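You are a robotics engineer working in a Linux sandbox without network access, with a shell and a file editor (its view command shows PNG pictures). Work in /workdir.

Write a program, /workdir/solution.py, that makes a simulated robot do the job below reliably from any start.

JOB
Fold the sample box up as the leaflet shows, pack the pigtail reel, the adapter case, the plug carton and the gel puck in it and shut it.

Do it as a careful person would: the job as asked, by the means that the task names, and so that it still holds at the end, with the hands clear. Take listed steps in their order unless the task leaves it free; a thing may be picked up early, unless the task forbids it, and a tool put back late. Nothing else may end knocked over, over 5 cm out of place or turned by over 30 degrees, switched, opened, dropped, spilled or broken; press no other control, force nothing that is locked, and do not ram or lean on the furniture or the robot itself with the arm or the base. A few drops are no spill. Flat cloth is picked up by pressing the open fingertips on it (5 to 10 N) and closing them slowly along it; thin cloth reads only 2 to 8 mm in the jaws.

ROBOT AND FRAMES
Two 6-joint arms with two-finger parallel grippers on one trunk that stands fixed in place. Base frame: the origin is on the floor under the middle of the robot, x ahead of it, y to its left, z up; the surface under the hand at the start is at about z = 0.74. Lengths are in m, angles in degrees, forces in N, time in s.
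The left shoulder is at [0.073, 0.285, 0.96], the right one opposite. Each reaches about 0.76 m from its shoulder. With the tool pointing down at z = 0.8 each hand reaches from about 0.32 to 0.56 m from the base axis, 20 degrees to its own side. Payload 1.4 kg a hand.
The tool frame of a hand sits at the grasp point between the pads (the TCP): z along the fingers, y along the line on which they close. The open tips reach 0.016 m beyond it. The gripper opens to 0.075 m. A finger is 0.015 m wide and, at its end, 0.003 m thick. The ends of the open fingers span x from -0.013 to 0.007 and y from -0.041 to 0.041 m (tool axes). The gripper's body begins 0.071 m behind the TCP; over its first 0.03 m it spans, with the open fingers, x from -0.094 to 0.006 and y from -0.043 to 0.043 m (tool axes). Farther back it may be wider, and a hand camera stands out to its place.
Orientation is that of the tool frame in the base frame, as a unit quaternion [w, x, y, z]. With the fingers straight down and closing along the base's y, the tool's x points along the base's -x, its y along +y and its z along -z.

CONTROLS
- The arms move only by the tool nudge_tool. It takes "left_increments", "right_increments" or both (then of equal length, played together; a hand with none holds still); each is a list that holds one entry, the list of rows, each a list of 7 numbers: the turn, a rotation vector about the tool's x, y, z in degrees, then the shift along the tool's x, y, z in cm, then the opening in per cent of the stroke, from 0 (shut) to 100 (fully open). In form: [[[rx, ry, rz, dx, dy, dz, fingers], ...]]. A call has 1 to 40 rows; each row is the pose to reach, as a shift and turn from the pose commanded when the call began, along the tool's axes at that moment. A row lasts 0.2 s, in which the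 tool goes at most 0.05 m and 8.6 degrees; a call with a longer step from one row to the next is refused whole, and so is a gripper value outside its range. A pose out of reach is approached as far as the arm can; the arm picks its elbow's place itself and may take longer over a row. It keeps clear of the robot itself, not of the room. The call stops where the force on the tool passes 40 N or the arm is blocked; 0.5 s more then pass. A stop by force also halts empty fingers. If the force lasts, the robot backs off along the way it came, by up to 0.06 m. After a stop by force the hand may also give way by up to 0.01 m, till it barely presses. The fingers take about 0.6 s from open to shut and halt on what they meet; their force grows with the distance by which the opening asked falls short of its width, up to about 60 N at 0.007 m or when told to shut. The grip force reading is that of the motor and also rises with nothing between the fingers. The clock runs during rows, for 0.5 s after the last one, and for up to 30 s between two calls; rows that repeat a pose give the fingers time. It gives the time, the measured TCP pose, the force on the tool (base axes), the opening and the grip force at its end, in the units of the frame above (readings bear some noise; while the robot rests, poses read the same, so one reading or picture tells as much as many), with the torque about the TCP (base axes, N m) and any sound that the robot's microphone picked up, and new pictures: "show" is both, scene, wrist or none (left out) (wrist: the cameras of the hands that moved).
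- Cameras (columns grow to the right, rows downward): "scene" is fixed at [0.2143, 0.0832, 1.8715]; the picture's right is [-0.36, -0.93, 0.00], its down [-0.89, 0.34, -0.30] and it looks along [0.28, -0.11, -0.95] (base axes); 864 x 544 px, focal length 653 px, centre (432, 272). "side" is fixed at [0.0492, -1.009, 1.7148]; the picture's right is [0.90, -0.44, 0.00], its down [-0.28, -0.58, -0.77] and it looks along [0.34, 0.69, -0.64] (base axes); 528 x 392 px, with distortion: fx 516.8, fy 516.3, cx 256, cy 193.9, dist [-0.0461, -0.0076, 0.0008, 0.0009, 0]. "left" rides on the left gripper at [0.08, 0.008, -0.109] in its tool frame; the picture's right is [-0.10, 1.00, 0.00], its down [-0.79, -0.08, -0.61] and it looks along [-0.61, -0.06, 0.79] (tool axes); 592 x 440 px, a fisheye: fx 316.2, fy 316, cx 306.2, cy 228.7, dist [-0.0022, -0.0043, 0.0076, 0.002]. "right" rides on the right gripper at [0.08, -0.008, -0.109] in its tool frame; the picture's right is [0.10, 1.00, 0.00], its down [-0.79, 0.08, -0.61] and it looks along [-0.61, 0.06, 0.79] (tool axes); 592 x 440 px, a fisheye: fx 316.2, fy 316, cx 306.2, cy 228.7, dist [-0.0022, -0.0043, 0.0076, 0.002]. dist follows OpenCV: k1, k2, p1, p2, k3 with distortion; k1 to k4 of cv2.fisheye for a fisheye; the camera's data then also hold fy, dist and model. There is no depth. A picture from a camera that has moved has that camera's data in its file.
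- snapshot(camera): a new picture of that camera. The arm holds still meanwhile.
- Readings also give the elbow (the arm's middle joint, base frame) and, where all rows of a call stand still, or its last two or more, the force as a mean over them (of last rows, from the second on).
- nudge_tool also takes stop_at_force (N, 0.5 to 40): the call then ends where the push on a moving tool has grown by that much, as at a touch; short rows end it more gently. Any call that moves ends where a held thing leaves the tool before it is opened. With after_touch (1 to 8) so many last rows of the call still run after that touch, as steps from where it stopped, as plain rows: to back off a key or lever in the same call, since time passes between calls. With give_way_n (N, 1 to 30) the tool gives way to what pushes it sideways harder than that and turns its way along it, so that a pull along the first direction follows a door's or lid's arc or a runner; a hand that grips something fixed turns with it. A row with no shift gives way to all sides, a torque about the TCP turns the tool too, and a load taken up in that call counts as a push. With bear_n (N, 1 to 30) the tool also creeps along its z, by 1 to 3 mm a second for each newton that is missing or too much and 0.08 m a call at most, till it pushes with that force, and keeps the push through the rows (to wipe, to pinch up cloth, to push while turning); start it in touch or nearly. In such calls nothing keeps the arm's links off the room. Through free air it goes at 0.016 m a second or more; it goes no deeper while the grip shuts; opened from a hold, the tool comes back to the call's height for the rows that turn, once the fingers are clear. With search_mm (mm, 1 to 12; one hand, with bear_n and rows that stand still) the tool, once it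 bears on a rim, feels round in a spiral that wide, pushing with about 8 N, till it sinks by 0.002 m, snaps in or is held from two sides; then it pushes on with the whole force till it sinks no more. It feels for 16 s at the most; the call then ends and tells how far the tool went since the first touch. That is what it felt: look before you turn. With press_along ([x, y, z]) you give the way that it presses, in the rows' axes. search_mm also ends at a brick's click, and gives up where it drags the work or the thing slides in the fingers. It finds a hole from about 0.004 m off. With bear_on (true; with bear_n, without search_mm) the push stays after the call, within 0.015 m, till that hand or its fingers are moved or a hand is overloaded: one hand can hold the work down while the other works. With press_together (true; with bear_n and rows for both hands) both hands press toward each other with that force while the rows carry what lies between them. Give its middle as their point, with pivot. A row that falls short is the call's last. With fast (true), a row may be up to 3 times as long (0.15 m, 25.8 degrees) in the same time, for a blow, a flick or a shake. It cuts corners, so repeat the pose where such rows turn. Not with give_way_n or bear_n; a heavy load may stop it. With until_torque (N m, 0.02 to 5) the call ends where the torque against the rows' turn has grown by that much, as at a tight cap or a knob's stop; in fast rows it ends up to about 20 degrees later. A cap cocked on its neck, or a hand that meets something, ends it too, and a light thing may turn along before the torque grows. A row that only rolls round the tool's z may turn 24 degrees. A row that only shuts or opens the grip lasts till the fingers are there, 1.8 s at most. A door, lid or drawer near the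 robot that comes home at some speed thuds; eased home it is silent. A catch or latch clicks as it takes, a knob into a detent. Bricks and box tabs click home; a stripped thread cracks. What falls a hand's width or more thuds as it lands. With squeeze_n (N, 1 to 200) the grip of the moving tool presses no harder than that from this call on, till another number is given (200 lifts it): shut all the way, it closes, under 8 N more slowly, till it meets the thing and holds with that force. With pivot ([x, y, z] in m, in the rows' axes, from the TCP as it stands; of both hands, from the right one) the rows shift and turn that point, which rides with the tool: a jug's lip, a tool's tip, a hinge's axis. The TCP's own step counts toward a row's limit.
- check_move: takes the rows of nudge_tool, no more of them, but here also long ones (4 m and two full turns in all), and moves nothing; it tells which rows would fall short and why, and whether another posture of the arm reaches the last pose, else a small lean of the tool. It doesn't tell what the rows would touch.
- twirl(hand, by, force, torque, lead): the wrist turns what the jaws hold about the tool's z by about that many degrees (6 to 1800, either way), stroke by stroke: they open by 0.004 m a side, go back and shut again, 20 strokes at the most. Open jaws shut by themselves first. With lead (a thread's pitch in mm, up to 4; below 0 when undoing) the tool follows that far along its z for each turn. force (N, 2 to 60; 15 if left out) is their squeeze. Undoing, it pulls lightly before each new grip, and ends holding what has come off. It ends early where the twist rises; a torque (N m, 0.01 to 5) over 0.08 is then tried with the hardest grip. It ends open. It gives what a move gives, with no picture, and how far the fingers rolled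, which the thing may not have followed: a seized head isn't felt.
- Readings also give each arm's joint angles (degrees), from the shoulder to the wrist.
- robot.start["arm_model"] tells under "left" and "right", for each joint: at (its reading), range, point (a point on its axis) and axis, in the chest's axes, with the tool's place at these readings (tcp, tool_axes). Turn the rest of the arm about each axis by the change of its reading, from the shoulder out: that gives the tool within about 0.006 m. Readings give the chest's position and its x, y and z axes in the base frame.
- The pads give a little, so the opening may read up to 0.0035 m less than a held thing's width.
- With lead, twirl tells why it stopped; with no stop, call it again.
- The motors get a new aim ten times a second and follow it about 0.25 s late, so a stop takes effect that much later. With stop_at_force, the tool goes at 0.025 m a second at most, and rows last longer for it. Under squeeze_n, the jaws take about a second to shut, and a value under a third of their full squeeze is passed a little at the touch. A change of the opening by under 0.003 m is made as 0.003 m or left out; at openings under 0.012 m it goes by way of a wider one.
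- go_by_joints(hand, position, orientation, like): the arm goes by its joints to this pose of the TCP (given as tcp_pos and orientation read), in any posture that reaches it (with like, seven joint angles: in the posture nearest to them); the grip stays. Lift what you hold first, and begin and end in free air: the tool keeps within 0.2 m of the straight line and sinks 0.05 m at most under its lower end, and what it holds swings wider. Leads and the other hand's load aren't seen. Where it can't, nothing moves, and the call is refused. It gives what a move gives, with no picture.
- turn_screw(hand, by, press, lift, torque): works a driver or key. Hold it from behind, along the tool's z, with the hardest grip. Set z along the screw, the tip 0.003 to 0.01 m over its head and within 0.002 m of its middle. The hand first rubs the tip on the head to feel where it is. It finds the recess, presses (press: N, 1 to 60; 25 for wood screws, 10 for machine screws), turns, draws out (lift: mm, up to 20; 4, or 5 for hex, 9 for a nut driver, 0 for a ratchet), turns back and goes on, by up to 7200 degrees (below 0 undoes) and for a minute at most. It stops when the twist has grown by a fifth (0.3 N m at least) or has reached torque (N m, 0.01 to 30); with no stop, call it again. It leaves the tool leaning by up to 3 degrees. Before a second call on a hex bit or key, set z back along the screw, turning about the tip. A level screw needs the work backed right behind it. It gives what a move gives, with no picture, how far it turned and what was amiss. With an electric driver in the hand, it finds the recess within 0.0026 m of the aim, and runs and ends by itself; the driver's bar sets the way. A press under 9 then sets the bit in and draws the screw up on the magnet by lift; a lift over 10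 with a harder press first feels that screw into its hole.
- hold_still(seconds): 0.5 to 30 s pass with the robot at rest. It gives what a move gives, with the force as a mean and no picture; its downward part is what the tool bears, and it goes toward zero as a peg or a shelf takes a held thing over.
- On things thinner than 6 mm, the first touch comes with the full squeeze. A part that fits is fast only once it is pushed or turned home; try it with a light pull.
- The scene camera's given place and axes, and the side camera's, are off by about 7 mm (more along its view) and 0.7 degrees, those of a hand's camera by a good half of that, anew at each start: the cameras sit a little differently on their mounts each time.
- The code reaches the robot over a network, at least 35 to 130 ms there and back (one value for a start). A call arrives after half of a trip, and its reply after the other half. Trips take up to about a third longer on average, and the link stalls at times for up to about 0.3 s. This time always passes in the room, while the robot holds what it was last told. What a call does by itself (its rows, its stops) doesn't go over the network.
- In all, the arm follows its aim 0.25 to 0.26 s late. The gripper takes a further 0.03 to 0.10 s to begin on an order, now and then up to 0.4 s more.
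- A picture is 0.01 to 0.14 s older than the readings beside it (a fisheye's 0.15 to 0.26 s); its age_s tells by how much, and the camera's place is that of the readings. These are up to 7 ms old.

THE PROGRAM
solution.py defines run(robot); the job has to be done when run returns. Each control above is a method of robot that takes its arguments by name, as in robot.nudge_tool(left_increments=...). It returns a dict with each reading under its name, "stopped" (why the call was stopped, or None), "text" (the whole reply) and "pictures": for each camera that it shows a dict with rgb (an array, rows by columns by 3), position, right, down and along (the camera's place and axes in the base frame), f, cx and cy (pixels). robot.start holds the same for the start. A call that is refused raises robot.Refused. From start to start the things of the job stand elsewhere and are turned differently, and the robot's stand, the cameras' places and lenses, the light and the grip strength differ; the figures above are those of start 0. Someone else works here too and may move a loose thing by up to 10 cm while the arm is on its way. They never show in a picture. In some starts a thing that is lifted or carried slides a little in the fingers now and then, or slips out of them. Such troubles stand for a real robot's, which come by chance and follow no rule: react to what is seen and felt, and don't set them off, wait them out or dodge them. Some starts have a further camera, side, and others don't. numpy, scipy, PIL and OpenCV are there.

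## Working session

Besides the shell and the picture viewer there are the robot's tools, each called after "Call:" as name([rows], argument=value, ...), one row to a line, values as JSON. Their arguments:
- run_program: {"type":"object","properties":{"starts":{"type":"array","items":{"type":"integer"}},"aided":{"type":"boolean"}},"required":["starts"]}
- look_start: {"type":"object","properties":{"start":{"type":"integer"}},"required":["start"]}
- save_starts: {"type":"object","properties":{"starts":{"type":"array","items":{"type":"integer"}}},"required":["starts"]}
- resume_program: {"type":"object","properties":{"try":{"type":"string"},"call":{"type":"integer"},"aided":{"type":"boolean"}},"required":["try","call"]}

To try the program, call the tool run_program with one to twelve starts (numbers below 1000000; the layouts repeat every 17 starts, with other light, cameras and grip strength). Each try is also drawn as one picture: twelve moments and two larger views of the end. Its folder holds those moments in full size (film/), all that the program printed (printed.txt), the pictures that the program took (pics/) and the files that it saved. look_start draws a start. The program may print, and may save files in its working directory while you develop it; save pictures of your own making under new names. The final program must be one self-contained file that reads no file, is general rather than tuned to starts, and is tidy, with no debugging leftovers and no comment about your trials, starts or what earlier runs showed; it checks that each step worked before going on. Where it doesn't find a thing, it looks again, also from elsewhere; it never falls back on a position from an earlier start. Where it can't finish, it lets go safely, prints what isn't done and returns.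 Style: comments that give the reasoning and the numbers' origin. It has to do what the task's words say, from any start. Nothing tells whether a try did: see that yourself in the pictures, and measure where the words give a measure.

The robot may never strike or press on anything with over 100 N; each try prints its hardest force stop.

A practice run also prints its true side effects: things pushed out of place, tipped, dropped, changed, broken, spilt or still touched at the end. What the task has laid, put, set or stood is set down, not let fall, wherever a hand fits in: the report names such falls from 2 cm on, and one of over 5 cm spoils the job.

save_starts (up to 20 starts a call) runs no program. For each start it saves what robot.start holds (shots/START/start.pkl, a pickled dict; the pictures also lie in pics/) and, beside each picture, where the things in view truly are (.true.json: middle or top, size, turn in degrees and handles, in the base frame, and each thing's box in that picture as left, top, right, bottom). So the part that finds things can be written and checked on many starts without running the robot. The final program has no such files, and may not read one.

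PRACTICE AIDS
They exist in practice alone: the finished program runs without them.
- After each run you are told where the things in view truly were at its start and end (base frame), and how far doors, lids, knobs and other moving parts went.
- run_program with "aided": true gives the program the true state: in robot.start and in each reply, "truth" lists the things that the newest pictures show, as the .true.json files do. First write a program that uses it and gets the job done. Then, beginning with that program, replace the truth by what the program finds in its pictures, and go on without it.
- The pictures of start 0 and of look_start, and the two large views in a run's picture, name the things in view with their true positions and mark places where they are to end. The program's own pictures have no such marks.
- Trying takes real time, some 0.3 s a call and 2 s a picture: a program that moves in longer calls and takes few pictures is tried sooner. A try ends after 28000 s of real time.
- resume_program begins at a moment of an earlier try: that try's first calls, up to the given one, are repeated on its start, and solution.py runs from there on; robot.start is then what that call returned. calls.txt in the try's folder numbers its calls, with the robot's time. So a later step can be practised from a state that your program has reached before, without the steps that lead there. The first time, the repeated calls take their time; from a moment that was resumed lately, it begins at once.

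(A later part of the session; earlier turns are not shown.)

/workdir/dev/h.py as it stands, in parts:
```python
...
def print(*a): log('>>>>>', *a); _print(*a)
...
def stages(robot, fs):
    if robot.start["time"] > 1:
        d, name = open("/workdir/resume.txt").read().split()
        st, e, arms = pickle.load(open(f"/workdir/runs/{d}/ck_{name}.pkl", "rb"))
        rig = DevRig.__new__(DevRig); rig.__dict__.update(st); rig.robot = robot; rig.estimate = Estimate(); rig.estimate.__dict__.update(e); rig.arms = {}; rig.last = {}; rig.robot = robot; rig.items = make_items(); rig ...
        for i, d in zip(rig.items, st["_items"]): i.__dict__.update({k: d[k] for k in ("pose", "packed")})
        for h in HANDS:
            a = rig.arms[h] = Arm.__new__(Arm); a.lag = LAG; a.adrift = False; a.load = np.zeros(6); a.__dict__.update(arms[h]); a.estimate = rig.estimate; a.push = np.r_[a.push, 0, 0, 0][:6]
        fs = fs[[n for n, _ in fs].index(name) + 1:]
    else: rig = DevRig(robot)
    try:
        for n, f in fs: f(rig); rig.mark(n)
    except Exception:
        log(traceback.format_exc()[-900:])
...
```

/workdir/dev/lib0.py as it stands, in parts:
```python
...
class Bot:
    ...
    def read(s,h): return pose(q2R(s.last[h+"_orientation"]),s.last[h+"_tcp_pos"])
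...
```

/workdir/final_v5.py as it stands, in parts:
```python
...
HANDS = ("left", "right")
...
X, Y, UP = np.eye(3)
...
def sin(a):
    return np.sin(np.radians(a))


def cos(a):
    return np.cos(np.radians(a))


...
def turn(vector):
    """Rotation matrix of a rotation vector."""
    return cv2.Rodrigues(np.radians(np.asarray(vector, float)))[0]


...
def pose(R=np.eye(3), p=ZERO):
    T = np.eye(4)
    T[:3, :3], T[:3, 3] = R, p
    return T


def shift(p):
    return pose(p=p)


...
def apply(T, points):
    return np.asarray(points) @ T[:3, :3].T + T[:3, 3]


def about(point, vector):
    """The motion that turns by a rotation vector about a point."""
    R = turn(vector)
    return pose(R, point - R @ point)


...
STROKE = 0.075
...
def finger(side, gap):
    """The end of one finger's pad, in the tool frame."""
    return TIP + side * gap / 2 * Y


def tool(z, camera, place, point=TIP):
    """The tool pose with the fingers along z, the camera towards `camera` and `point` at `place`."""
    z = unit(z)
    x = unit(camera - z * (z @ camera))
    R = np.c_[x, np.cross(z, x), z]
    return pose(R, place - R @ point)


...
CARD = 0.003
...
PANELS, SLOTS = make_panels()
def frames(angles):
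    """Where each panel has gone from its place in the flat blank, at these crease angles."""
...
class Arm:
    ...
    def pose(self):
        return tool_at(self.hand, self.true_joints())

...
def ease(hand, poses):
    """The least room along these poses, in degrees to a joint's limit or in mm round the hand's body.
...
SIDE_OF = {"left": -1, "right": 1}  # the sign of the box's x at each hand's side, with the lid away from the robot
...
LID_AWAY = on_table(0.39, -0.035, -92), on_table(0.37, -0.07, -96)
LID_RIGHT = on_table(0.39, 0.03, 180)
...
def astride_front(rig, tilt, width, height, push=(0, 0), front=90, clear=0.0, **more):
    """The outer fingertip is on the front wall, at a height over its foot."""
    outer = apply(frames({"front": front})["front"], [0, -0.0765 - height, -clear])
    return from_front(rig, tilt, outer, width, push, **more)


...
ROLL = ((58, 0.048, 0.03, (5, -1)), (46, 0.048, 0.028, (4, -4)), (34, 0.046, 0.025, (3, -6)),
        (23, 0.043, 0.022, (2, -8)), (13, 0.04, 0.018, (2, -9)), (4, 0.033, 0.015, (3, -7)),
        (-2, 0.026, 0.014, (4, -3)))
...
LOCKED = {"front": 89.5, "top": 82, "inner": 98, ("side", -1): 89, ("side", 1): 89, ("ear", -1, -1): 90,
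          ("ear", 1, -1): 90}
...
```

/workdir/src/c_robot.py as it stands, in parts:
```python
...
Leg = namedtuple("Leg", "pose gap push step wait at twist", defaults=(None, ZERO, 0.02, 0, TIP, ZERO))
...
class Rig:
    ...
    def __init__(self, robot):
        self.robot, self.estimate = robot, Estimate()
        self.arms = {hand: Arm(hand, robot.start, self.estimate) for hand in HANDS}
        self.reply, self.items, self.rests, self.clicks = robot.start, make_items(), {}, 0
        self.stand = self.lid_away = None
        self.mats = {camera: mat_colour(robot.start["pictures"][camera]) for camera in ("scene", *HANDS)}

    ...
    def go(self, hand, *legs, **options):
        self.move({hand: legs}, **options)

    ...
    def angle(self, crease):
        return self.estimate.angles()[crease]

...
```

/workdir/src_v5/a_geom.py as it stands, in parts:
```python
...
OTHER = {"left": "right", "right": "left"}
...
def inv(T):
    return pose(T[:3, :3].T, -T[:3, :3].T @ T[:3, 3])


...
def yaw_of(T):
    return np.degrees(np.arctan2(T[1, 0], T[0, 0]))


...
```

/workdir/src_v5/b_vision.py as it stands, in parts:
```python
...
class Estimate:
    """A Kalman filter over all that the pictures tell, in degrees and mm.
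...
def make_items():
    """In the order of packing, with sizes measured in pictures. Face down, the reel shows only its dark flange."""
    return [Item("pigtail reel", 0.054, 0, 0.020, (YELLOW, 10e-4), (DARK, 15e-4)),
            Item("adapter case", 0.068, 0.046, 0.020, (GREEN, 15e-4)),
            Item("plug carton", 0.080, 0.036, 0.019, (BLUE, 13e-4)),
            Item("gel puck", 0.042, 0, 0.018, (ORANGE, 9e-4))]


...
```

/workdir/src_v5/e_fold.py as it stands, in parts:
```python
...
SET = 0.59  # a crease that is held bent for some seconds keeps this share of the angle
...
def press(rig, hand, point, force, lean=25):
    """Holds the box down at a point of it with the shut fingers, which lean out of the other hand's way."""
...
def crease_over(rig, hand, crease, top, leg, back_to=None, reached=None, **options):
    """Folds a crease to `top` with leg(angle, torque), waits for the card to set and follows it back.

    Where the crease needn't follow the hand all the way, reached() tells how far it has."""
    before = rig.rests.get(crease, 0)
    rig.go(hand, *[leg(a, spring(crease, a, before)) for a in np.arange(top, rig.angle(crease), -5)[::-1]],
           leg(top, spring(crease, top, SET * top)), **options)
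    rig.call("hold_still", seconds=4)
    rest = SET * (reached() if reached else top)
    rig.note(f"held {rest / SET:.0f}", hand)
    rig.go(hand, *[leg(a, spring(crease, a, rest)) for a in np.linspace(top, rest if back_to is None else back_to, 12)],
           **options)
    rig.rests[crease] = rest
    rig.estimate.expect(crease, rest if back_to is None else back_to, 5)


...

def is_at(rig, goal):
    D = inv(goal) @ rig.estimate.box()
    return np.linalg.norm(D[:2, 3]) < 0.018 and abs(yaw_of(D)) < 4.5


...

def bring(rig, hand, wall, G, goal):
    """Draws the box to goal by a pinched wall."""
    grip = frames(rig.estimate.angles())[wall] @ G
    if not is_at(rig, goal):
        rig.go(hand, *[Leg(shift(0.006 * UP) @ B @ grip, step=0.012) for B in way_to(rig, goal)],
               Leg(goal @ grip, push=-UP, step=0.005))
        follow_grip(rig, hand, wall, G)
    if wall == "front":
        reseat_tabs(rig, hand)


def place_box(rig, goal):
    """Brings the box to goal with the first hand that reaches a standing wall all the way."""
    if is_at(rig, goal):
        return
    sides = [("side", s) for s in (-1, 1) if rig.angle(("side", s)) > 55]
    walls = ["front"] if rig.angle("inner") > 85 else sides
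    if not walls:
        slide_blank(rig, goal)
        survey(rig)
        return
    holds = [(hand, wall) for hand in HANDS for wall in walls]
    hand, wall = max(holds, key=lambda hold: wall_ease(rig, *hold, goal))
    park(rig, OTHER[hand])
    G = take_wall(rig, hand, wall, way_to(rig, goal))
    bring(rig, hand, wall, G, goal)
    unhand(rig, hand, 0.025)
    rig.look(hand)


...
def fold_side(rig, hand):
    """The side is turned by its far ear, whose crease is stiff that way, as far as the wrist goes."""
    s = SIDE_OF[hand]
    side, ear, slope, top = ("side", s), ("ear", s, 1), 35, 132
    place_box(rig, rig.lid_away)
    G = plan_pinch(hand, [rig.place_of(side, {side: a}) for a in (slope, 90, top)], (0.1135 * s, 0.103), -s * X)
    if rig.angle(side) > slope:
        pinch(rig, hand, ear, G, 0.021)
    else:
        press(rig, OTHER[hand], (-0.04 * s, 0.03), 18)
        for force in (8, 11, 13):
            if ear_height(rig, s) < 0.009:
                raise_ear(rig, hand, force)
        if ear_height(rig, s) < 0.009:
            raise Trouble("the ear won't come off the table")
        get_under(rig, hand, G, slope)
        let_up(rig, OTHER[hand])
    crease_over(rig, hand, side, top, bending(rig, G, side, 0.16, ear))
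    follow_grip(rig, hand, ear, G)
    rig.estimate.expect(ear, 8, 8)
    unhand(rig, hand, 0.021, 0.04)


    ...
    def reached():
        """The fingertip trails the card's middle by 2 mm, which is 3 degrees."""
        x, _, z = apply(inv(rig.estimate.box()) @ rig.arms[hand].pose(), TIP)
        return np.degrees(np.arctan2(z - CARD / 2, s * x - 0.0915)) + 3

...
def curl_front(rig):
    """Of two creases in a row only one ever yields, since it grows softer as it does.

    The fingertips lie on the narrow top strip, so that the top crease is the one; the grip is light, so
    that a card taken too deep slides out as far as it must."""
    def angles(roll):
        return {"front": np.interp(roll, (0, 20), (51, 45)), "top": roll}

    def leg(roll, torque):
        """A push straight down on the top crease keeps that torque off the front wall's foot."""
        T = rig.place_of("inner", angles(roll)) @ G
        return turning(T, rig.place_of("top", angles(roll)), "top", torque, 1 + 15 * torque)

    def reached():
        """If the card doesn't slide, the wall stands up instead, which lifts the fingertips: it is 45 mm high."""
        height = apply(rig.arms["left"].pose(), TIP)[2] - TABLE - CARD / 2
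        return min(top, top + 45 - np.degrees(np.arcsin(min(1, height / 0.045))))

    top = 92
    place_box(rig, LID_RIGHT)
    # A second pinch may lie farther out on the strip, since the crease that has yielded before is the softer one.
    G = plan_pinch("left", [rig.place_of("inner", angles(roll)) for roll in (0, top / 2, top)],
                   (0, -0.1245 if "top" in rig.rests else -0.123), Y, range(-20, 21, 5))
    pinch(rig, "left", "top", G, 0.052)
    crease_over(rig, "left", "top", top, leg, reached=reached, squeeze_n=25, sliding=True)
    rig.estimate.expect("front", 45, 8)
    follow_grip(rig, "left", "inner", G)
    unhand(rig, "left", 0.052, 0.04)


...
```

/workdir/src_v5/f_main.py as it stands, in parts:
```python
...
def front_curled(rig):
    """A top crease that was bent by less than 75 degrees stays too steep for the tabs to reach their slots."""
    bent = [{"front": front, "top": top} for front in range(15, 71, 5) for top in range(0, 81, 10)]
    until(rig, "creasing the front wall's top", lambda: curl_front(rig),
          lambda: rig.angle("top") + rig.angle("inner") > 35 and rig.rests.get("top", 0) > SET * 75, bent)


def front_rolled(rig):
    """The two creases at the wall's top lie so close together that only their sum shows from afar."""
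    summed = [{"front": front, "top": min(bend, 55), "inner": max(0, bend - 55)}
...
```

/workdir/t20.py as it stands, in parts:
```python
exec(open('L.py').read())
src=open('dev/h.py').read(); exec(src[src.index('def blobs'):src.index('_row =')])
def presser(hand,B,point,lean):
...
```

Call:
resume_program(try="114_start1046", call=366, aided=true)

```text
start 1046: the program ran to its end; ended at 560 s after 1 calls; force stops 0; side effects: wb box front is still touched; wb box roll is still touched; wb box inner is still touched; picture: runs/116_start1046/film.png
truly, at the start (base frame, m): sample box middle [0.351, 0.04, 0.741], turned -78.0 degrees; pigtail reel middle [0.475, 0.397, 0.75], turned -79.0 degrees; sample box inside top [0.353, 0.04, 0.743], turned -78.0 degrees; adapter case middle [0.529, -0.187, 0.75], turned -75.0 degrees; plug carton middle [0.283, 0.239, 0.749], turned -20.0 degrees; gel puck middle [0.443, -0.237, 0.749], turned 95.0 degrees; sample box right front ear middle [0.275, -0.092, 0.741], turned to -0.0 degrees (shut 90.0, open 0.0); sample box front wall middle [0.254, 0.02, 0.741], turned to -0.0 degrees (shut 90.0, open 0.0); sample box wall top middle [0.228, 0.014, 0.741], turned to -0.0 degrees (shut 90.0, open 0.0); sample box inner wall middle [0.204, 0.009, 0.741], turned to -0.0 degrees (shut 90.0, open 0.0); sample box right side middle [0.374, -0.072, 0.741], turned to 0.0 degrees (shut 90.0, open 0.0); sample box left side middle [0.328, 0.152, 0.741], turned to 0.0 degrees (shut 90.0, open 0.0); sample box left front ear middle [0.228, 0.131, 0.741], turned to -0.0 degrees (shut 90.0, open 0.0); sample box right back ear middle [0.471, -0.051, 0.741], turned to 0.0 degrees (shut 90.0, open 0.0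); sample box left back ear middle [0.424, 0.172, 0.741], turned to 0.0 degrees (shut 90.0, open 0.0); sample box back wall middle [0.448, 0.06, 0.741], turned to -0.0 degrees (shut 90.0, open 0.0)
truly, at the end (base frame, m): sample box middle [0.388, 0.032, 0.742], turned -179.0 degrees; pigtail reel middle [0.475, 0.397, 0.75], turned -79.0 degrees; sample box inside top [0.388, 0.03, 0.743], turned -179.0 degrees; adapter case middle [0.451, -0.43, 0.75], turned -179.0 degrees; plug carton middle [0.35, 0.428, 0.749], turned 0.0 degrees; gel puck middle [0.36, -0.43, 0.749], turned 136.0 degrees; sample box inner wall middle [0.386, 0.115, 0.797], turned to 5.9 degrees (shut 90.0, open 0.0); sample box wall top middle [0.386, 0.134, 0.78], turned to 78.7 degrees (shut 90.0, open 0.0); sample box front wall middle [0.386, 0.122, 0.759], turned to 51.8 degrees (shut 90.0, open 0.0); sample box right front ear middle [0.318, 0.107, 0.769], turned to 81.3 degrees (shut 90.0, open 0.0); sample box left front ear middle [0.454, 0.111, 0.768], turned to 81.4 degrees (shut 90.0, open 0.0); sample box right side middle [0.293, 0.029, 0.764], turned to 79.4 degrees (shut 90.0, open 0.0); sample box left side middle [0.483, 0.034, 0.764], turned to 80.7 degrees (shut 90.0, open 0.0); sample box right back ear middle [0.319, -0.047, 0.768], turned to 81.5 degrees (shut 90.0, open 0.0); sample box left back ear middle [0.46, -0.044, 0.768], turned to 81.6 degrees (shut 90.0, open 0.0); sample box back wall middle [0.391, -0.068, 0.742], turned to -0.0 degrees (shut 90.0, open 0.0)
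truly, parts that move: sample box right front ear turns from 90 (shut) to 0 (open) degrees: -0 at the start, -11.1 to 140.7 on the way, 81.3 at the end; sample box front wall turns from 90 (shut) to 0 (open) degrees: -0 at the start, -0 to 89.1 on the way, 51.8 at the end; sample box wall top turns from 90 (shut) to 0 (open) degrees: -0 at the start, -0.2 to 78.7 on the way, 78.7 at the end; sample box inner wall turns from 90 (shut) to 0 (open) degrees: -0 at the start, -0.4 to 6.3 on the way, 5.9 at the end; sample box right side turns from 90 (shut) to 0 (open) degrees: 0 at the start, 0 to 139.8 on the way, 79.4 at the end; sample box left side turns from 90 (shut) to 0 (open) degrees: 0 at the start, 0 to 143 on the way, 80.7 at the end; sample box left front ear turns from 90 (shut) to 0 (open) degrees: -0 at the start, -19.1 to 140.7 on the way, 81.4 at the end; sample box right back ear turns from 90 (shut) to 0 (open) degrees: 0 at the start, -13 to 141.6 on the way, 81.5 at the end
{'left_tcp_pos': [0.3855, 0.1263, 0.7963], 'left_orientation': [0.091, 0.071, 0.906, 0.407], 'left_contact_force': [-0.1, 1.5, 5.9], 'left_mean force': [-0.13, 0.55, 6.56], 'left_wrist_torque': [-0.19, 0.23, 0.18], 'left_finger_gap': 0.0025, 'left_finger_force': 28.7, 'left_joint angles': [42.5, 62.2, 0.0, 66.7, 77.5, 133.2, 44.2], 'left_elbow': [0.2471, 0.129, 1.083]}
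[('inner wall', 5.9), ('wall top', 78.7), ('front wall', 51.8), ('right front ear', 81.3), ('left front ear', 81.4), ('right side', 79.4), ('left side', 80.7), ('right back ear', 81.5), ('left back ear', 81.6), ('back wall', -0.0)] [{'name': 'sample box', 'centre': [0.388, 0.032, 0.742], 'size': [0.183, 0.153, 0.003], 'yaw': -179.0, 'tilt': 0, 'foot_top_z': [0.74, 0.743]}]
[0.39084359 0.12585907 0.77967119] 78.97830368622121
```

```bash
cd /workdir && cat > /tmp/e2.py <<'E'
exec(open('/workdir/final_v5.py').read())
np.set_printoptions(precision=0,suppress=True,linewidth=200)
def pe(hand,places,point,into,leans=range(-40,41,5)):
    def grip(o):
        z=turn(o[0]*UP)@into
        return tool(z,o[1]*np.cross(UP,z),np.array([*point,CARD/2][:3]))
    best=max([(l,f) for l in leans for f in(-1,1)],key=lambda o:min(12,ease(hand,[P@grip(o) for P in places]))-abs(o[0])/8)
    return ease(hand,[P@grip(best) for P in places])
def side(B,hand):
    s=SIDE_OF[hand]; sd=('side',s)
    return pe(hand,[B@frames({sd:a})[sd] for a in (35,90,132)],(0.1135*s,0.103),-s*X)
def rear(B,hand):
    s=SIDE_OF[hand]; ear,gap=('ear',s,1),0.045
    corner, inward = np.array([s * 0.1296, 0.1156, 0.0007]), np.array([-0.89 * s, -0.45, 0])
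    def P(o,a):
        lean,flip=o
        z = (inward * sin(8) - UP * cos(8)) * cos(lean) + np.cross(UP, inward) * sin(lean)
        x = flip * np.cross(inward * cos(8) + UP * sin(8), z)
        point = finger(-np.sign(np.cross(z, x) @ inward), gap)
        return B@tool(z,x,apply(frames({ear:a})[ear],corner),point)
    best=max([(l,f) for l in range(-24,25,3) for f in(-1,1)],key=lambda o:min(12,ease(hand,[P(o,a) for a in(0,50)]))-abs(o[0])/3)
    return ease(hand,[P(best,a) for a in (0,50)])
def front(B):
    pl=[B@frames({'front':a})['front'] for a in (30,60,94)]+[B@about(0.3*Y,-15*X)]
    return pe('left',pl,(0,-0.109),Y,range(-10,11,5))
def curl(B):
    return pe('left',[B@frames({'front':np.interp(r,(0,20),(51,45)),'top':r})['inner'] for r in (0,46,92)],(0,-0.123),Y,range(-20,21,5))
def back(B):
    return pe('right',[B@about(PANELS['back'][1],-a*X)@frames(LOCKED)['front'] for a in (0,45,86)],(0,-0.098,0.0049),Y)
def roll(B):
    class E: 
        @staticmethod
        def box(): return B
    class R: estimate=E
    return ease('left',[astride_front(R,62,STROKE,0.031,front=40,clear=0.012).pose,astride_front(R,62,STROKE,0.031,front=40,clear=0.012).pose@shift(-0.045*UP)]+[astride_front(R,*st).pose for st in ROLL]+[astride_front(R,-24,0.012,0.014).pose])
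def ring(G,f):
    return np.array([[f(shift([0.018*cos(a),0.018*sin(a),0])@G@pose(turn(d*UP))) for a in range(0,360,60)] for d in (-4.5,4.5)]).ravel(),round(f(G))
for G in LID_AWAY:
    for hand in HANDS:
        print('side',hand,*ring(G,lambda B:side(B,hand))); print('raise',hand,*ring(G,lambda B:rear(B,hand)))
for f in (front,curl,roll,back): print(f.__name__,*ring(LID_RIGHT,f))
E
python3 /tmp/e2.py
```

```text
side left [11. 12. 15. 12. 12.  6.  6. 12. 12. 12.  6.  6.] 12
raise left [14. 15. 18. 20. 19. 16. 15. 15. 19. 21. 20. 17.] 17
side right [15. 15. 12. 17. 12. 17. 16. 15. 17. 18. 19. 11.] 17
raise right [22. 24. 28. 31. 29. 25. 22. 13. 17. 24. 22. 22.] 23
side left [ 6. 12. 12. 12.  6.  6.  6.  6. 12.  6.  5. -4.] 6
raise left [19. 20. 23. 23. 21. 19. 19. 21. 23. 24. 22. 20.] 21
side right [13. 17. 14. 19. 13. 19. 19. 19. 19. 17. 20. 17.] 19
raise right [31. 33. 36. 38. 37. 33. 25. 26. 30. 32. 31. 27.] 32
front [12. 12. 12. 12. 12. 12. 12. 12. 12. 11. 12. 12.] 12
curl [18. 15. 16. 13. 16. 15. 15. 13. 14. 17. 12. 11.] 14
roll [16. 21. 24. 22. 18. 15. 14. 18. 21. 20. 16. 12.] 18
back [ 6. -1.  0.  5.  8. 10. 16. 10. 12. 12. 14. 14.] 9
```

```bash
cd /workdir && python3 - <<'E'
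def sub(f,*pairs):
    s=open(f).read()
    for a,b in pairs:
        assert s.count(a)==1,(f,a,s.count(a))
        s=s.replace(a,b)
    open(f,'w').write(s)
sub('src/e_fold.py',
('''def is_at(rig, goal):
    D = inv(goal) @ rig.estimate.box()
    return np.linalg.norm(D[:2, 3]) < 0.018 and abs(yaw_of(D)) < 4.5
''','''NEAR = 0.018  # how far from its place the box may lie for most steps to stay within reach


def is_at(rig, goal, within=NEAR):
    """A degree of turn counts as 4 mm, which is what it makes at the lid's end."""
    D = inv(goal) @ rig.estimate.box()
    return max(np.linalg.norm(D[:2, 3]), 0.004 * abs(yaw_of(D))) < within
'''),
('''def bring(rig, hand, wall, G, goal):''','''def bring(rig, hand, wall, G, goal, within=NEAR):'''),
('''    if not is_at(rig, goal):
        rig.go(hand, *[Leg(shift''','''    if not is_at(rig, goal, within):
        rig.go(hand, *[Leg(shift'''),
('''def place_box(rig, goal):''','''def place_box(rig, goal, within=NEAR):'''),
('''    if is_at(rig, goal):
        return
    sides''','''    if is_at(rig, goal, within):
        return
    sides'''),
('''    bring(rig, hand, wall, G, goal)
    unhand''','''    bring(rig, hand, wall, G, goal, within)
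    unhand'''),
('''    place_box(rig, rig.lid_away)
    press(rig, OTHER[hand], (-0.04 * s, 0), 9, 29)''','''    place_box(rig, rig.lid_away, 0.007)  # at the near ear the hand has as little as 0.013 m to the robot's beam
    press(rig, OTHER[hand], (-0.04 * s, 0), 9, 29)'''),
('''    before = rig.rests.get(crease, 0)
''','''    before = max(rig.rests[crease], default=0)
'''),
('''    rest = SET * (reached() if reached else top)
''','''    rest = max(before, SET * (reached() if reached else top))
'''),
('''    rig.rests[crease] = rest
''','''    rig.rests[crease].append(rest)
'''),
('''-0.1245 if "top" in rig.rests else -0.123''','''-0.1245 if rig.rests["top"] else -0.123'''))
sub('src/c_robot.py',
('''        self.reply, self.items, self.rests, self.clicks = robot.start, make_items(), {}, 0
''','''        self.reply, self.items, self.clicks = robot.start, make_items(), 0
        self.rests = {crease: [] for crease in Estimate.CREASE}  # the set that each has taken, fold by fold
'''))
sub('src/f_main.py',
('''    """A top crease that was bent by less than 75 degrees stays too steep for the tabs to reach their slots."""
    bent''','''    """A top crease that was bent by less than 75 degrees stays too steep for the tabs to reach their slots.

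    Up to 84 degrees they sit so shallow in them that a second pinch is worth while."""
    def curled():
        rests, least = rig.rests["top"], 75 if len(rig.rests["top"]) > 1 else 84
        return rig.angle("top") + rig.angle("inner") > 35 and max(rests, default=0) > SET * least

    bent'''),
('''lambda: curl_front(rig),
          lambda: rig.angle("top") + rig.angle("inner") > 35 and rig.rests.get("top", 0) > SET * 75, bent)''','''lambda: curl_front(rig), curled, bent)'''))
sub('dev/h.py',('rig.rests = st.get("rests", {})','rig.rests = {c: list(np.atleast_1d(st["rests"].get(c, []))) for c in Estimate.CREASE}'))
E
grep -n "rests" src/*.py | cut -c1-170
cat > dev/weak.py <<'E'

_co = crease_over
def crease_over(rig, hand, crease, top, leg, back_to=None, reached=None, **o):
    if crease == "top" and not rig.rests["top"]:
        return _co(rig, hand, crease, 79, leg, back_to, lambda: 79, **o)
    return _co(rig, hand, crease, top, leg, back_to, reached, **o)
STAGES = STAGES[:8]
E
./mk weak; echo "115_start1046 front_up" > resume.txt
```

```text
src/c_robot.py:111:        self.rests = {crease: [] for crease in Estimate.CREASE}  # the set that each has taken, fold by fold
src/e_fold.py:118:    before = max(rig.rests[crease], default=0)
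src/e_fold.py:126:    rig.rests[crease].append(rest)
src/e_fold.py:495:                   (0, -0.1245 if rig.rests["top"] else -0.123), Y, range(-20, 21, 5))
src/f_main.py:54:        rests, least = rig.rests["top"], 75 if len(rig.rests["top"]) > 1 else 84
src/f_main.py:55:        return rig.angle("top") + rig.angle("inner") > 35 and max(rests, default=0) > SET * least
```

Call:
resume_program(try="115_start1046", call=368, aided=true)

```text
start 1046: the program ran to its end; ended at 688 s after 121 calls; force stops 0; side effects: none; picture: runs/117_start1046/film.png
truly, at the start (base frame, m): sample box middle [0.351, 0.04, 0.741], turned -78.0 degrees; pigtail reel middle [0.475, 0.397, 0.75], turned -79.0 degrees; sample box inside top [0.353, 0.04, 0.743], turned -78.0 degrees; adapter case middle [0.529, -0.187, 0.75], turned -75.0 degrees; plug carton middle [0.283, 0.239, 0.749], turned -20.0 degrees; gel puck middle [0.443, -0.237, 0.749], turned 95.0 degrees; sample box right front ear middle [0.275, -0.092, 0.741], turned to -0.0 degrees (shut 90.0, open 0.0); sample box front wall middle [0.254, 0.02, 0.741], turned to -0.0 degrees (shut 90.0, open 0.0); sample box wall top middle [0.228, 0.014, 0.741], turned to -0.0 degrees (shut 90.0, open 0.0); sample box inner wall middle [0.204, 0.009, 0.741], turned to -0.0 degrees (shut 90.0, open 0.0); sample box right side middle [0.374, -0.072, 0.741], turned to 0.0 degrees (shut 90.0, open 0.0); sample box left side middle [0.328, 0.152, 0.741], turned to 0.0 degrees (shut 90.0, open 0.0); sample box left front ear middle [0.228, 0.131, 0.741], turned to -0.0 degrees (shut 90.0, open 0.0); sample box right back ear middle [0.471, -0.051, 0.741], turned to 0.0 degrees (shut 90.0, open 0.0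); sample box left back ear middle [0.424, 0.172, 0.741], turned to 0.0 degrees (shut 90.0, open 0.0); sample box back wall middle [0.448, 0.06, 0.741], turned to -0.0 degrees (shut 90.0, open 0.0)
truly, at the end (base frame, m): sample box middle [0.385, 0.03, 0.741], turned -179.0 degrees; pigtail reel middle [0.475, 0.397, 0.75], turned -79.0 degrees; sample box inside top [0.385, 0.028, 0.743], turned -179.0 degrees; adapter case middle [0.453, -0.429, 0.75], turned -179.0 degrees; plug carton middle [0.35, 0.429, 0.749], turned 1.0 degrees; gel puck middle [0.367, -0.428, 0.749], turned 135.0 degrees; sample box lid flap middle [0.389, -0.22, 0.853], turned to 0.3 degrees (shut 90.0, open 0.0); sample box right lid wing middle [0.284, -0.148, 0.807], turned to 0.5 degrees (shut 90.0, open 0.0); sample box lid middle [0.388, -0.144, 0.805], turned to -1.1 degrees (shut 90.0, open 0.0); sample box left lid wing middle [0.492, -0.145, 0.807], turned to 0.1 degrees (shut 90.0, open 0.0); sample box wall top middle [0.384, 0.104, 0.787], turned to 88.0 degrees (shut 90.0, open 0.0); sample box right front ear middle [0.321, 0.102, 0.764], turned to 89.6 degrees (shut 90.0, open 0.0); sample box front wall middle [0.384, 0.107, 0.764], turned to 89.4 degrees (shut 90.0, open 0.0); sample box inner wall middle [0.384, 0.1, 0.765], turned to 91.1 degrees (shut 90.0, open 0.0); sample box left front ear middle [0.447, 0.104, 0.764], turned to 89.6 degrees (shut 90.0, open 0.0); sample box back wall middle [0.387, -0.065, 0.754], turned to 33.6 degrees (shut 90.0, open 0.0)
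truly, parts that move: sample box right front ear turns from 90 (shut) to 0 (open) degrees: -0 at the start, -12.7 to 140.1 on the way, 89.6 at the end; sample box front wall turns from 90 (shut) to 0 (open) degrees: -0 at the start, -0 to 91.6 on the way, 89.4 at the end; sample box wall top turns from 90 (shut) to 0 (open) degrees: -0 at the start, -0 to 99 on the way, 88 at the end; sample box inner wall turns from 90 (shut) to 0 (open) degrees: -0 at the start, -0 to 108.7 on the way, 91.1 at the end; sample box right side turns from 90 (shut) to 0 (open) degrees: 0 at the start, 0 to 140.5 on the way, 89.1 at the end; sample box left side turns from 90 (shut) to 0 (open) degrees: 0 at the start, 0 to 146.6 on the way, 89.1 at the end; sample box left front ear turns from 90 (shut) to 0 (open) degrees: -0 at the start, -27.9 to 141.9 on the way, 89.6 at the end; sample box right back ear turns from 90 (shut) to 0 (open) degrees: 0 at the start, -14.5 to 141.6 on the way, 83.8 at the end
```

```bash
cd /workdir; ./lgf 0 999 1 190 | grep -v " look "; echo "115_start1024 front_up" > resume.txt
```

```text
[377] pinched: l tip[  -4 -110   35] miss[-4 -2  0][0 0 0] g2.2/54 F[0 0 0] e[ 5 -9 -1]-1 
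[380] held 79: l tip[   0 -109   33] miss[ 0 -1 -1][0 0 0] g2.5/28 F[ 1 -3  4] e[ 7 -6 -1]-1 front=38/47 top=80/0 inner=6/0
[383] !! anchor [-0.6  1.8 -1.6 -0.3  0.1 -0.8]: e[10 -4 -1]-1 front=40/45 top=45/47 inner=1/0
[384] !! anchor [-0.2  1.7 -1.5 -0.3  0.  -0.8]: e[10 -4 -1]-1 
[389] survey: 311/2 278/0 284/0 e[ 5 -9 -1]-1 front=40/39
[401] pinched: l tip[  -3 -113   33] miss[-3 -2  0][0 0 0] g2.2/54 F[-1  1  1] e[ 4 -8 -1]-1 
[404] held 92: l tip[   0 -101   32] miss[ 0  5 -4][1 0 0] g2.5/28 F[ 0 -2  3] e[ 5  1 -1]-1 front=34/40 top=97/46 inner=5/0
[407] !! anchor [ 0.1  1.8 -1.4 -0.5  0.2 -0.8]: e[ 7 -4 -1]-1 front=42/45 top=56/54 inner=1/0
[408] !! anchor [ 0.1  1.8 -1.4 -0.5  0.2 -0.8]: e[ 7 -4 -1]-1 
[413] survey: 367/6 276/4 280/0 e[  5 -10  -1]-1 front=42/41 top=56/58 E-+=81/83
=== mark front_curled call 414 t=587
[419] pressing 22 (0, -1): r tip[ 6 65 -2] miss[ 6  6 -6][1 0 0] g0.0/38 F[ 0  2 23] e[  5 -10   0]-1 
[427] roll stand: l tip[  0 -60  66] miss[ 0  1 -1][-1 -1  0] g75.0/0 F[ 1 -8  0] e[  5 -10   0]-1 front=91/41 top=51/57 S+=79/79 E+-=101/84 S-=82/84 E--=99/83
[429] roll close: l tip[ -2 -67  54] miss[-2  1  0][0 0 0] g47.1/1 F[ 2 -5  0] e[  5 -10   0]-1 S+=80/79 E+-=100/84
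[431] roll 58: l tip[ -1 -64  51] miss[-1  1 -1][0 0 0] g47.1/1 F[-1 -4 -1] e[  5 -10   0]-1 
[433] roll 46: l tip[  0 -60  45] miss[ 0  1 -2][0 0 0] g46.8/0 F[ 1 -4  2] e[ 5 -9  0]-1 front=92/41 top=59/57 inner=6/0 E+-=103/84 S-=82/84
[435] roll 34: l tip[  0 -61  42] miss[ 0 -2  3][0 0 0] g46.8/0 F[ 1 -5  7] e[ 5 -9  0]-1 front=92/41 top=62/57 inner=14/0 S+=83/79 E+-=104/84
[437] roll 23: l tip[  0 -59  27] miss[ 0 -1 -5][-1  0  0] g42.9/0 F[ 2 -2  6] e[ 5 -9  0]-1 top=97/57 inner=11/0 S+=92/79 E+-=96/84 S-=92/84 E--=96/83
[438] !! stopped in row 4 (left hand): the held thing left the tool; the commanded pose is now the measured one ['stopped in row 4 (left hand): the held thing left the tool; the commanded po
[440] roll 13: l tip[  1 -58  21] miss[ 1  1 -3][0 0 0] g40.2/2 F[ 0 -1  5] e[ 5 -9  0]-1 top=99/57 inner=24/0 E+-=94/84 E--=94/83
[442] roll 4: l tip[  1 -59  19] miss[1 2 1][0 0 0] g33.5/3 F[ 2 -4  7] e[ 5 -9  0]-1 inner=37/0
[443] !! stopped in row 4 (left hand): the held thing left the tool; the commanded pose is now the measured one ['stopped in row 4 (left hand): the held thing left the tool; the commanded po
[445] roll -2: l tip[  1 -63  17] miss[1 2 2][0 0 0] g25.6/5 F[ 2 -7  4] e[ 5 -9  0]-1 inner=52/0 E+-=92/84
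[450] squeezed: l tip[  1 -72  18] miss[1 1 2][0 0 0] g8.8/32 F[ 2 -5  1] e[ 5 -9  0]-1 top=75/57 inner=105/0 S+=89/79 S-=89/84 E--=90/83
[451] !! None ['heard: click, click']
[452] dragged -8: l tip[  1 -73  17] miss[1 0 2][ 1 -1  0] g10.7/34 F[ 3 -8  9] e[ 5 -9  0]-1 top=80/57 inner=100/0
[461] survey: 354/2 274/0 349/0 e[  5 -10  -1]-1 front=89/89 top=80/82 inner=99/98 S+=89/88 E+-=90/90 S-=89/89 E--=90/90
=== mark front_rolled call 462 t=646
[475] pinched: r tip[  0 -76  27] miss[ 0 -2  3][0 0 0] g8.8/54 F[-1 -2  7] e[  5 -11  -1]-1 
[478] held 86: r tip[  3  92 151] miss[ 3  4 -2][1 0 0] g8.8/54 F[0 3 7] box 0.383 -0.039 76 y-177 t83 e[  3  67 -76]-2 back=83/0 E++=89/83 E-+=89/82
[482] reseated: r tip[  1 -63  16] miss[  1  10 -11][ 2 -1  0] g9.4/8 F[ 3  3 -1] e[ 7  3 -4]-1 top=89/81 inner=92/98 back=34/36 E++=84/83 E-+=84/82
[488] survey: 361/1 220/5 323/3 e[ 5 -9  0]-2 top=88/81 inner=91/98 back=34/33
=== mark back_up call 489 t=688
```

Call:
resume_program(try="115_start1024", call=469, aided=true)

```text
start 1024: the program ran to its end; ended at 807 s after 120 calls; force stops 0; side effects: none; picture: runs/118_start1024/film.png
truly, at the start (base frame, m): sample box middle [0.464, -0.121, 0.741], turned 71.0 degrees; pigtail reel middle [0.425, 0.242, 0.75], turned -17.0 degrees; sample box inside top [0.462, -0.12, 0.743], turned 71.0 degrees; adapter case middle [0.39, -0.46, 0.75], turned 81.0 degrees; plug carton middle [0.351, 0.105, 0.749], turned -21.0 degrees; gel puck middle [0.233, -0.296, 0.749], turned -26.0 degrees; sample box right lid wing middle [0.311, 0.041, 0.741], turned to 0.0 degrees (shut 90.0, open 0.0); sample box left back ear middle [0.334, -0.197, 0.741], turned to 0.0 degrees (shut 90.0, open 0.0); sample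 box lid flap middle [0.196, -0.03, 0.741], turned to 0.0 degrees (shut 90.0, open 0.0); sample box lid middle [0.281, -0.059, 0.741], turned to 0.0 degrees (shut 90.0, open 0.0); sample box left lid wing middle [0.244, -0.156, 0.741], turned to 0.0 degrees (shut 90.0, open 0.0); sample box left side middle [0.427, -0.229, 0.741], turned to 0.0 degrees (shut 90.0, open 0.0); sample box right back ear middle [0.407, 0.019, 0.741], turned to 0.0 degrees (shut 90.0, open 0.0); sample box back wall middle [0.37, -0.089, 0.741], turned to -0.0 degrees (shut 90.0, open 0.0); sample box left front ear middle [0.523, -0.261, 0.741], turned to -0.0 degrees (shut 90.0, open 0.0); sample box right side middle [0.5, -0.012, 0.741], turned to 0.0 degrees (shut 90.0, open 0.0)
truly, at the end (base frame, m): sample box middle [0.377, 0.028, 0.741], turned -179.0 degrees; pigtail reel middle [0.344, 0.427, 0.75], turned 6.0 degrees; sample box inside top [0.377, 0.026, 0.743], turned -179.0 degrees; adapter case middle [0.39, -0.46, 0.75], turned 81.0 degrees; plug carton middle [0.444, 0.43, 0.749], turned 0.0 degrees; gel puck middle [0.306, -0.428, 0.749], turned -97.0 degrees; sample box lid flap middle [0.38, -0.223, 0.851], turned to 0.4 degrees (shut 90.0, open 0.0); sample box right lid wing middle [0.275, -0.151, 0.805], turned to 0.3 degrees (shut 90.0, open 0.0); sample box lid middle [0.379, -0.147, 0.804], turned to -1.3 degrees (shut 90.0, open 0.0); sample box left lid wing middle [0.483, -0.148, 0.805], turned to 0.1 degrees (shut 90.0, open 0.0); sample box wall top middle [0.376, 0.102, 0.787], turned to 85.8 degrees (shut 90.0, open 0.0); sample box right front ear middle [0.313, 0.101, 0.765], turned to 89.6 degrees (shut 90.0, open 0.0); sample box front wall middle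 [0.376, 0.105, 0.764], turned to 89.3 degrees (shut 90.0, open 0.0); sample box inner wall middle [0.376, 0.098, 0.765], turned to 93.2 degrees (shut 90.0, open 0.0); sample box left front ear middle [0.44, 0.102, 0.765], turned to 89.6 degrees (shut 90.0, open 0.0); sample box back wall middle [0.378, -0.067, 0.754], turned to 33.0 degrees (shut 90.0, open 0.0)
truly, parts that move: sample box right lid wing turns from 90 (shut) to 0 (open) degrees: 0 at the start, 0 to 0.3 on the way, 0.3 at the end; sample box left back ear turns from 90 (shut) to 0 (open) degrees: 0 at the start, -32.3 to 141.3 on the way, 83.4 at the end; sample box lid flap turns from 90 (shut) to 0 (open) degrees: 0 at the start, 0 to 0.4 on the way, 0.4 at the end; sample box lid turns from 90 (shut) to 0 (open) degrees: 0 at the start, -1.3 to 0.9 on the way, -1.3 at the end; sample box left lid wing turns from 90 (shut) to 0 (open) degrees: 0 at the start, 0 to 0.1 on the way, 0.1 at the end; sample box left side turns from 90 (shut) to 0 (open) degrees: 0 at the start, 0 to 146.7 on the way, 89 at the end; sample box right back ear turns from 90 (shut) to 0 (open) degrees: 0 at the start, -12.7 to 142 on the way, 83.4 at the end; sample box back wall turns from 90 (shut) to 0 (open) degrees: -0 at the start, -5.1 to 82.9 on the way, 33 at the end
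```

```bash
cd /workdir; ./lgf 0 999 1 190 | grep -v " look "
```

```text
[481] pinched: l tip[  -2 -105   38] miss[-2  0  0][0 0 0] g2.2/53 F[ 0 -1  0] e[12 -5 -1]-1 
[484] held 79: l tip[  -1 -107   36] miss[-1  1  2][ 0  0 -1] g2.6/28 F[ 1 -2  4] e[12 -4 -1]-1 front=45/51 top=74/0 inner=6/0
[491] survey: 335/2 306/2 291/0 e[12 -5 -1]-0 front=43/43 top=41/42 inner=1/0
[500] pinched: l tip[   1 -109   32] miss[ 1  0 -3][0 0 0] g2.2/52 F[-2  0  1] e[13 -3 -1]-0 top=44/43
[503] held 86: l tip[   1 -104   37] miss[1 2 2][ 1 -1  0] g2.6/28 F[0 0 7] e[10 -3 -1]1 front=47/43 top=85/43 inner=5/0
[510] survey: 383/9 307/1 294/0 e[12 -6 -1]-1 front=46/45 top=48/51 inner=1/0
=== mark front_curled call 511 t=706
[519] pressing 22 (0, -1): r tip[ 5 63  0] miss[ 5  4 -4][ 1 -1  0] g0.0/37 F[ 0  1 23] e[12 -6  0]-1 
[527] roll stand: l tip[  1 -61  68] miss[0 1 1][-1  0  0] g74.7/1 F[ 0 -7  1] e[12 -6  0]-1 front=92/45 top=46/51 S+=80/79 E+-=99/84 S-=82/84 E--=100/82
[529] roll close: l tip[ -1 -66  53] miss[-2  2  0][-1  0  0] g47.2/1 F[ 0 -6  0] e[11 -5  0]-1 E--=103/82
[531] roll 58: l tip[ -3 -63  52] miss[-3  2  1][0 0 0] g47.2/1 F[-1 -4 -1] e[11 -5  0]-1 E--=99/82
[533] roll 46: l tip[ -2 -60  47] miss[-2  1  0][0 1 0] g47.0/0 F[ 1 -4  1] e[11 -5  0]-1 top=54/51 inner=6/0 S+=82/79
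[535] roll 34: l tip[ -2 -61  45] miss[-2 -2  5][1 0 0] g47.0/0 F[ 0 -3  7] e[11 -5  0]-1 inner=17/0
[537] roll 23: l tip[ -1 -58  25] miss[-1  0 -7][-1  0  0] g43.2/1 F[ 1 -1  5] e[11 -5  0]-1 front=91/45 top=98/51 inner=14/0 S+=91/79 E+-=94/84 S-=91/84 E--=94/82
[539] roll 13: l tip[ -1 -58  19] miss[-1  1 -5][0 0 0] g38.2/2 F[ 1 -3  7] e[11 -5  0]-1 top=99/51 inner=29/0
[540] !! stopped in row 3 (left hand): the held thing left the tool; the commanded pose is now the measured one ['stopped in row 3 (left hand): the held thing left the tool; the commanded po
[542] roll 4: l tip[  0 -59  16] miss[ 0  2 -2][1 0 0] g31.4/3 F[ 2 -3  7] e[11 -5  0]-1 inner=44/0 E+-=91/84 E--=91/82
[543] !! stopped in row 3 (left hand): the held thing left the tool; the commanded pose is now the measured one ['stopped in row 3 (left hand): the held thing left the tool; the commanded po
[545] roll -2: l tip[  0 -62  13] miss[ 0  3 -2][ 1 -1  0] g25.8/5 F[ 1 -5  3] e[11 -5  0]-1 inner=55/0
[550] squeezed: l tip[  0 -71  14] miss[ 0  2 -2][1 0 0] g9.0/26 F[ 2 -3  1] e[11 -5  0]-1 top=76/51 inner=104/0
[551] !! None ['heard: click, click']
[552] dragged -8: l tip[  0 -72  13] miss[ 0  0 -2][ 2 -1  0] g10.2/34 F[ 3 -8  9] e[11 -5  0]-1 top=80/51 inner=101/0
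[561] survey: 344/1 292/0 343/0 e[11 -5 -1]-1 front=90/89 top=80/82 inner=100/98 S+=89/89 E+-=90/90 S-=89/89 E--=90/89
=== mark front_rolled call 562 t=764
[575] pinched: r tip[  3 -75  27] miss[ 4 -1  3][0 0 0] g8.6/52 F[1 1 3] e[11 -4 -1]-1 inner=101/98
[578] held 86: r tip[  0  93 153] miss[ 0  5 -1][1 0 1] g8.8/52 F[0 1 8] box 0.378 -0.047 76 y-178 t83 e[  6  75 -76]-2 top=81/81 inner=99/98 back=83/0 E++=89/84 E-+=89/82
[582] reseated: r tip[  1 -67  18] miss[  1   6 -11][1 0 0] g9.0/24 F[ 2  3 -1] box 0.377 0.028 6 y-179 t2 e[11  5 -6]-1 top=87/81 inner=94/98 back=35/36 E++=84/84 E-+=84/82
[588] survey: 388/4 254/4 344/4 e[11 -3  1]-1 back=33/31 E--=90/88
=== mark back_up call 589 t=807
```

```bash
cd /workdir && ./mkfinal && diff final_v5.py solution.py; cp solution.py final_v6.py; rm -rf src_v6; cp -r src src_v6; grep -nE "open\(|pickle|truth|note\(" solution.py
```

```text
2271 solution.py
undefined []
814c814,815
<         self.reply, self.items, self.rests, self.clicks = robot.start, make_items(), {}, 0
---
>         self.reply, self.items, self.clicks = robot.start, make_items(), 0
>         self.rests = {crease: [] for crease in Estimate.CREASE}  # the set that each has taken, fold by fold
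1027a1029,1035
>     def fitted():
>         """A closer fit to judge the creases by, made on a copy so that no picture counts twice."""
>         trial = copy.deepcopy(estimate)
>         for pic in pics:
>             trial.update(pic)
>         return trial
> 
1033,1035c1041
<         # The creases are judged from a closer fit, made on a copy so that no picture counts twice.
<         closer = copy.deepcopy(estimate)
<         closer.update(pics[0])
---
>         closer = fitted()
1040c1046
<         if closer.explains(pics[0]):
---
>         if fitted().explains(pics[0]):
1412c1418
<     before = rig.rests.get(crease, 0)
---
>     before = max(rig.rests[crease], default=0)
1416c1422
<     rest = SET * (reached() if reached else top)
---
>     rest = max(before, SET * (reached() if reached else top))
1419c1425
<     rig.rests[crease] = rest
---
>     rig.rests[crease].append(rest)
1425c1431,1435
< def is_at(rig, goal):
---
> NEAR = 0.018  # how far from its place the box may lie for most steps to stay within reach
> 
> 
> def is_at(rig, goal, within=NEAR):
>     """A degree of turn counts as 4 mm, which is what it makes at the lid's end."""
1427c1437
<     return np.linalg.norm(D[:2, 3]) < 0.018 and abs(yaw_of(D)) < 4.5
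---
>     return max(np.linalg.norm(D[:2, 3]), 0.004 * abs(yaw_of(D))) < within
1520c1530
< def bring(rig, hand, wall, G, goal):
---
> def bring(rig, hand, wall, G, goal, within=NEAR):
1523c1533
<     if not is_at(rig, goal):
---
>     if not is_at(rig, goal, within):
1531c1541
< def place_box(rig, goal):
---
> def place_box(rig, goal, within=NEAR):
1533c1543
<     if is_at(rig, goal):
---
>     if is_at(rig, goal, within):
1545c1555
<     bring(rig, hand, wall, G, goal)
---
>     bring(rig, hand, wall, G, goal, within)
1699c1709
<     place_box(rig, rig.lid_away)
---
>     place_box(rig, rig.lid_away, 0.007)  # at the near ear the hand has as little as 0.013 m to the robot's beam
1777c1787
<                    (0, -0.1245 if "top" in rig.rests else -0.123), Y, range(-20, 21, 5))
---
>                    (0, -0.1245 if rig.rests["top"] else -0.123), Y, range(-20, 21, 5))
2175c2185,2191
<     """A top crease that was bent by less than 75 degrees stays too steep for the tabs to reach their slots."""
---
>     """A top crease that was bent by less than 75 degrees stays too steep for the tabs to reach their slots.
> 
>     Up to 84 degrees they sit so shallow in them that a second pinch is worth while."""
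>     def curled():
>         rests, least = rig.rests["top"], 75 if len(rig.rests["top"]) > 1 else 84
>         return rig.angle("top") + rig.angle("inner") > 35 and max(rests, default=0) > SET * least
> 
2177,2178c2193
<     until(rig, "creasing the front wall's top", lambda: curl_front(rig),
<           lambda: rig.angle("top") + rig.angle("inner") > 35 and rig.rests.get("top", 0) > SET * 75, bent)
---
>     until(rig, "creasing the front wall's top", lambda: curl_front(rig), curled, bent)
```

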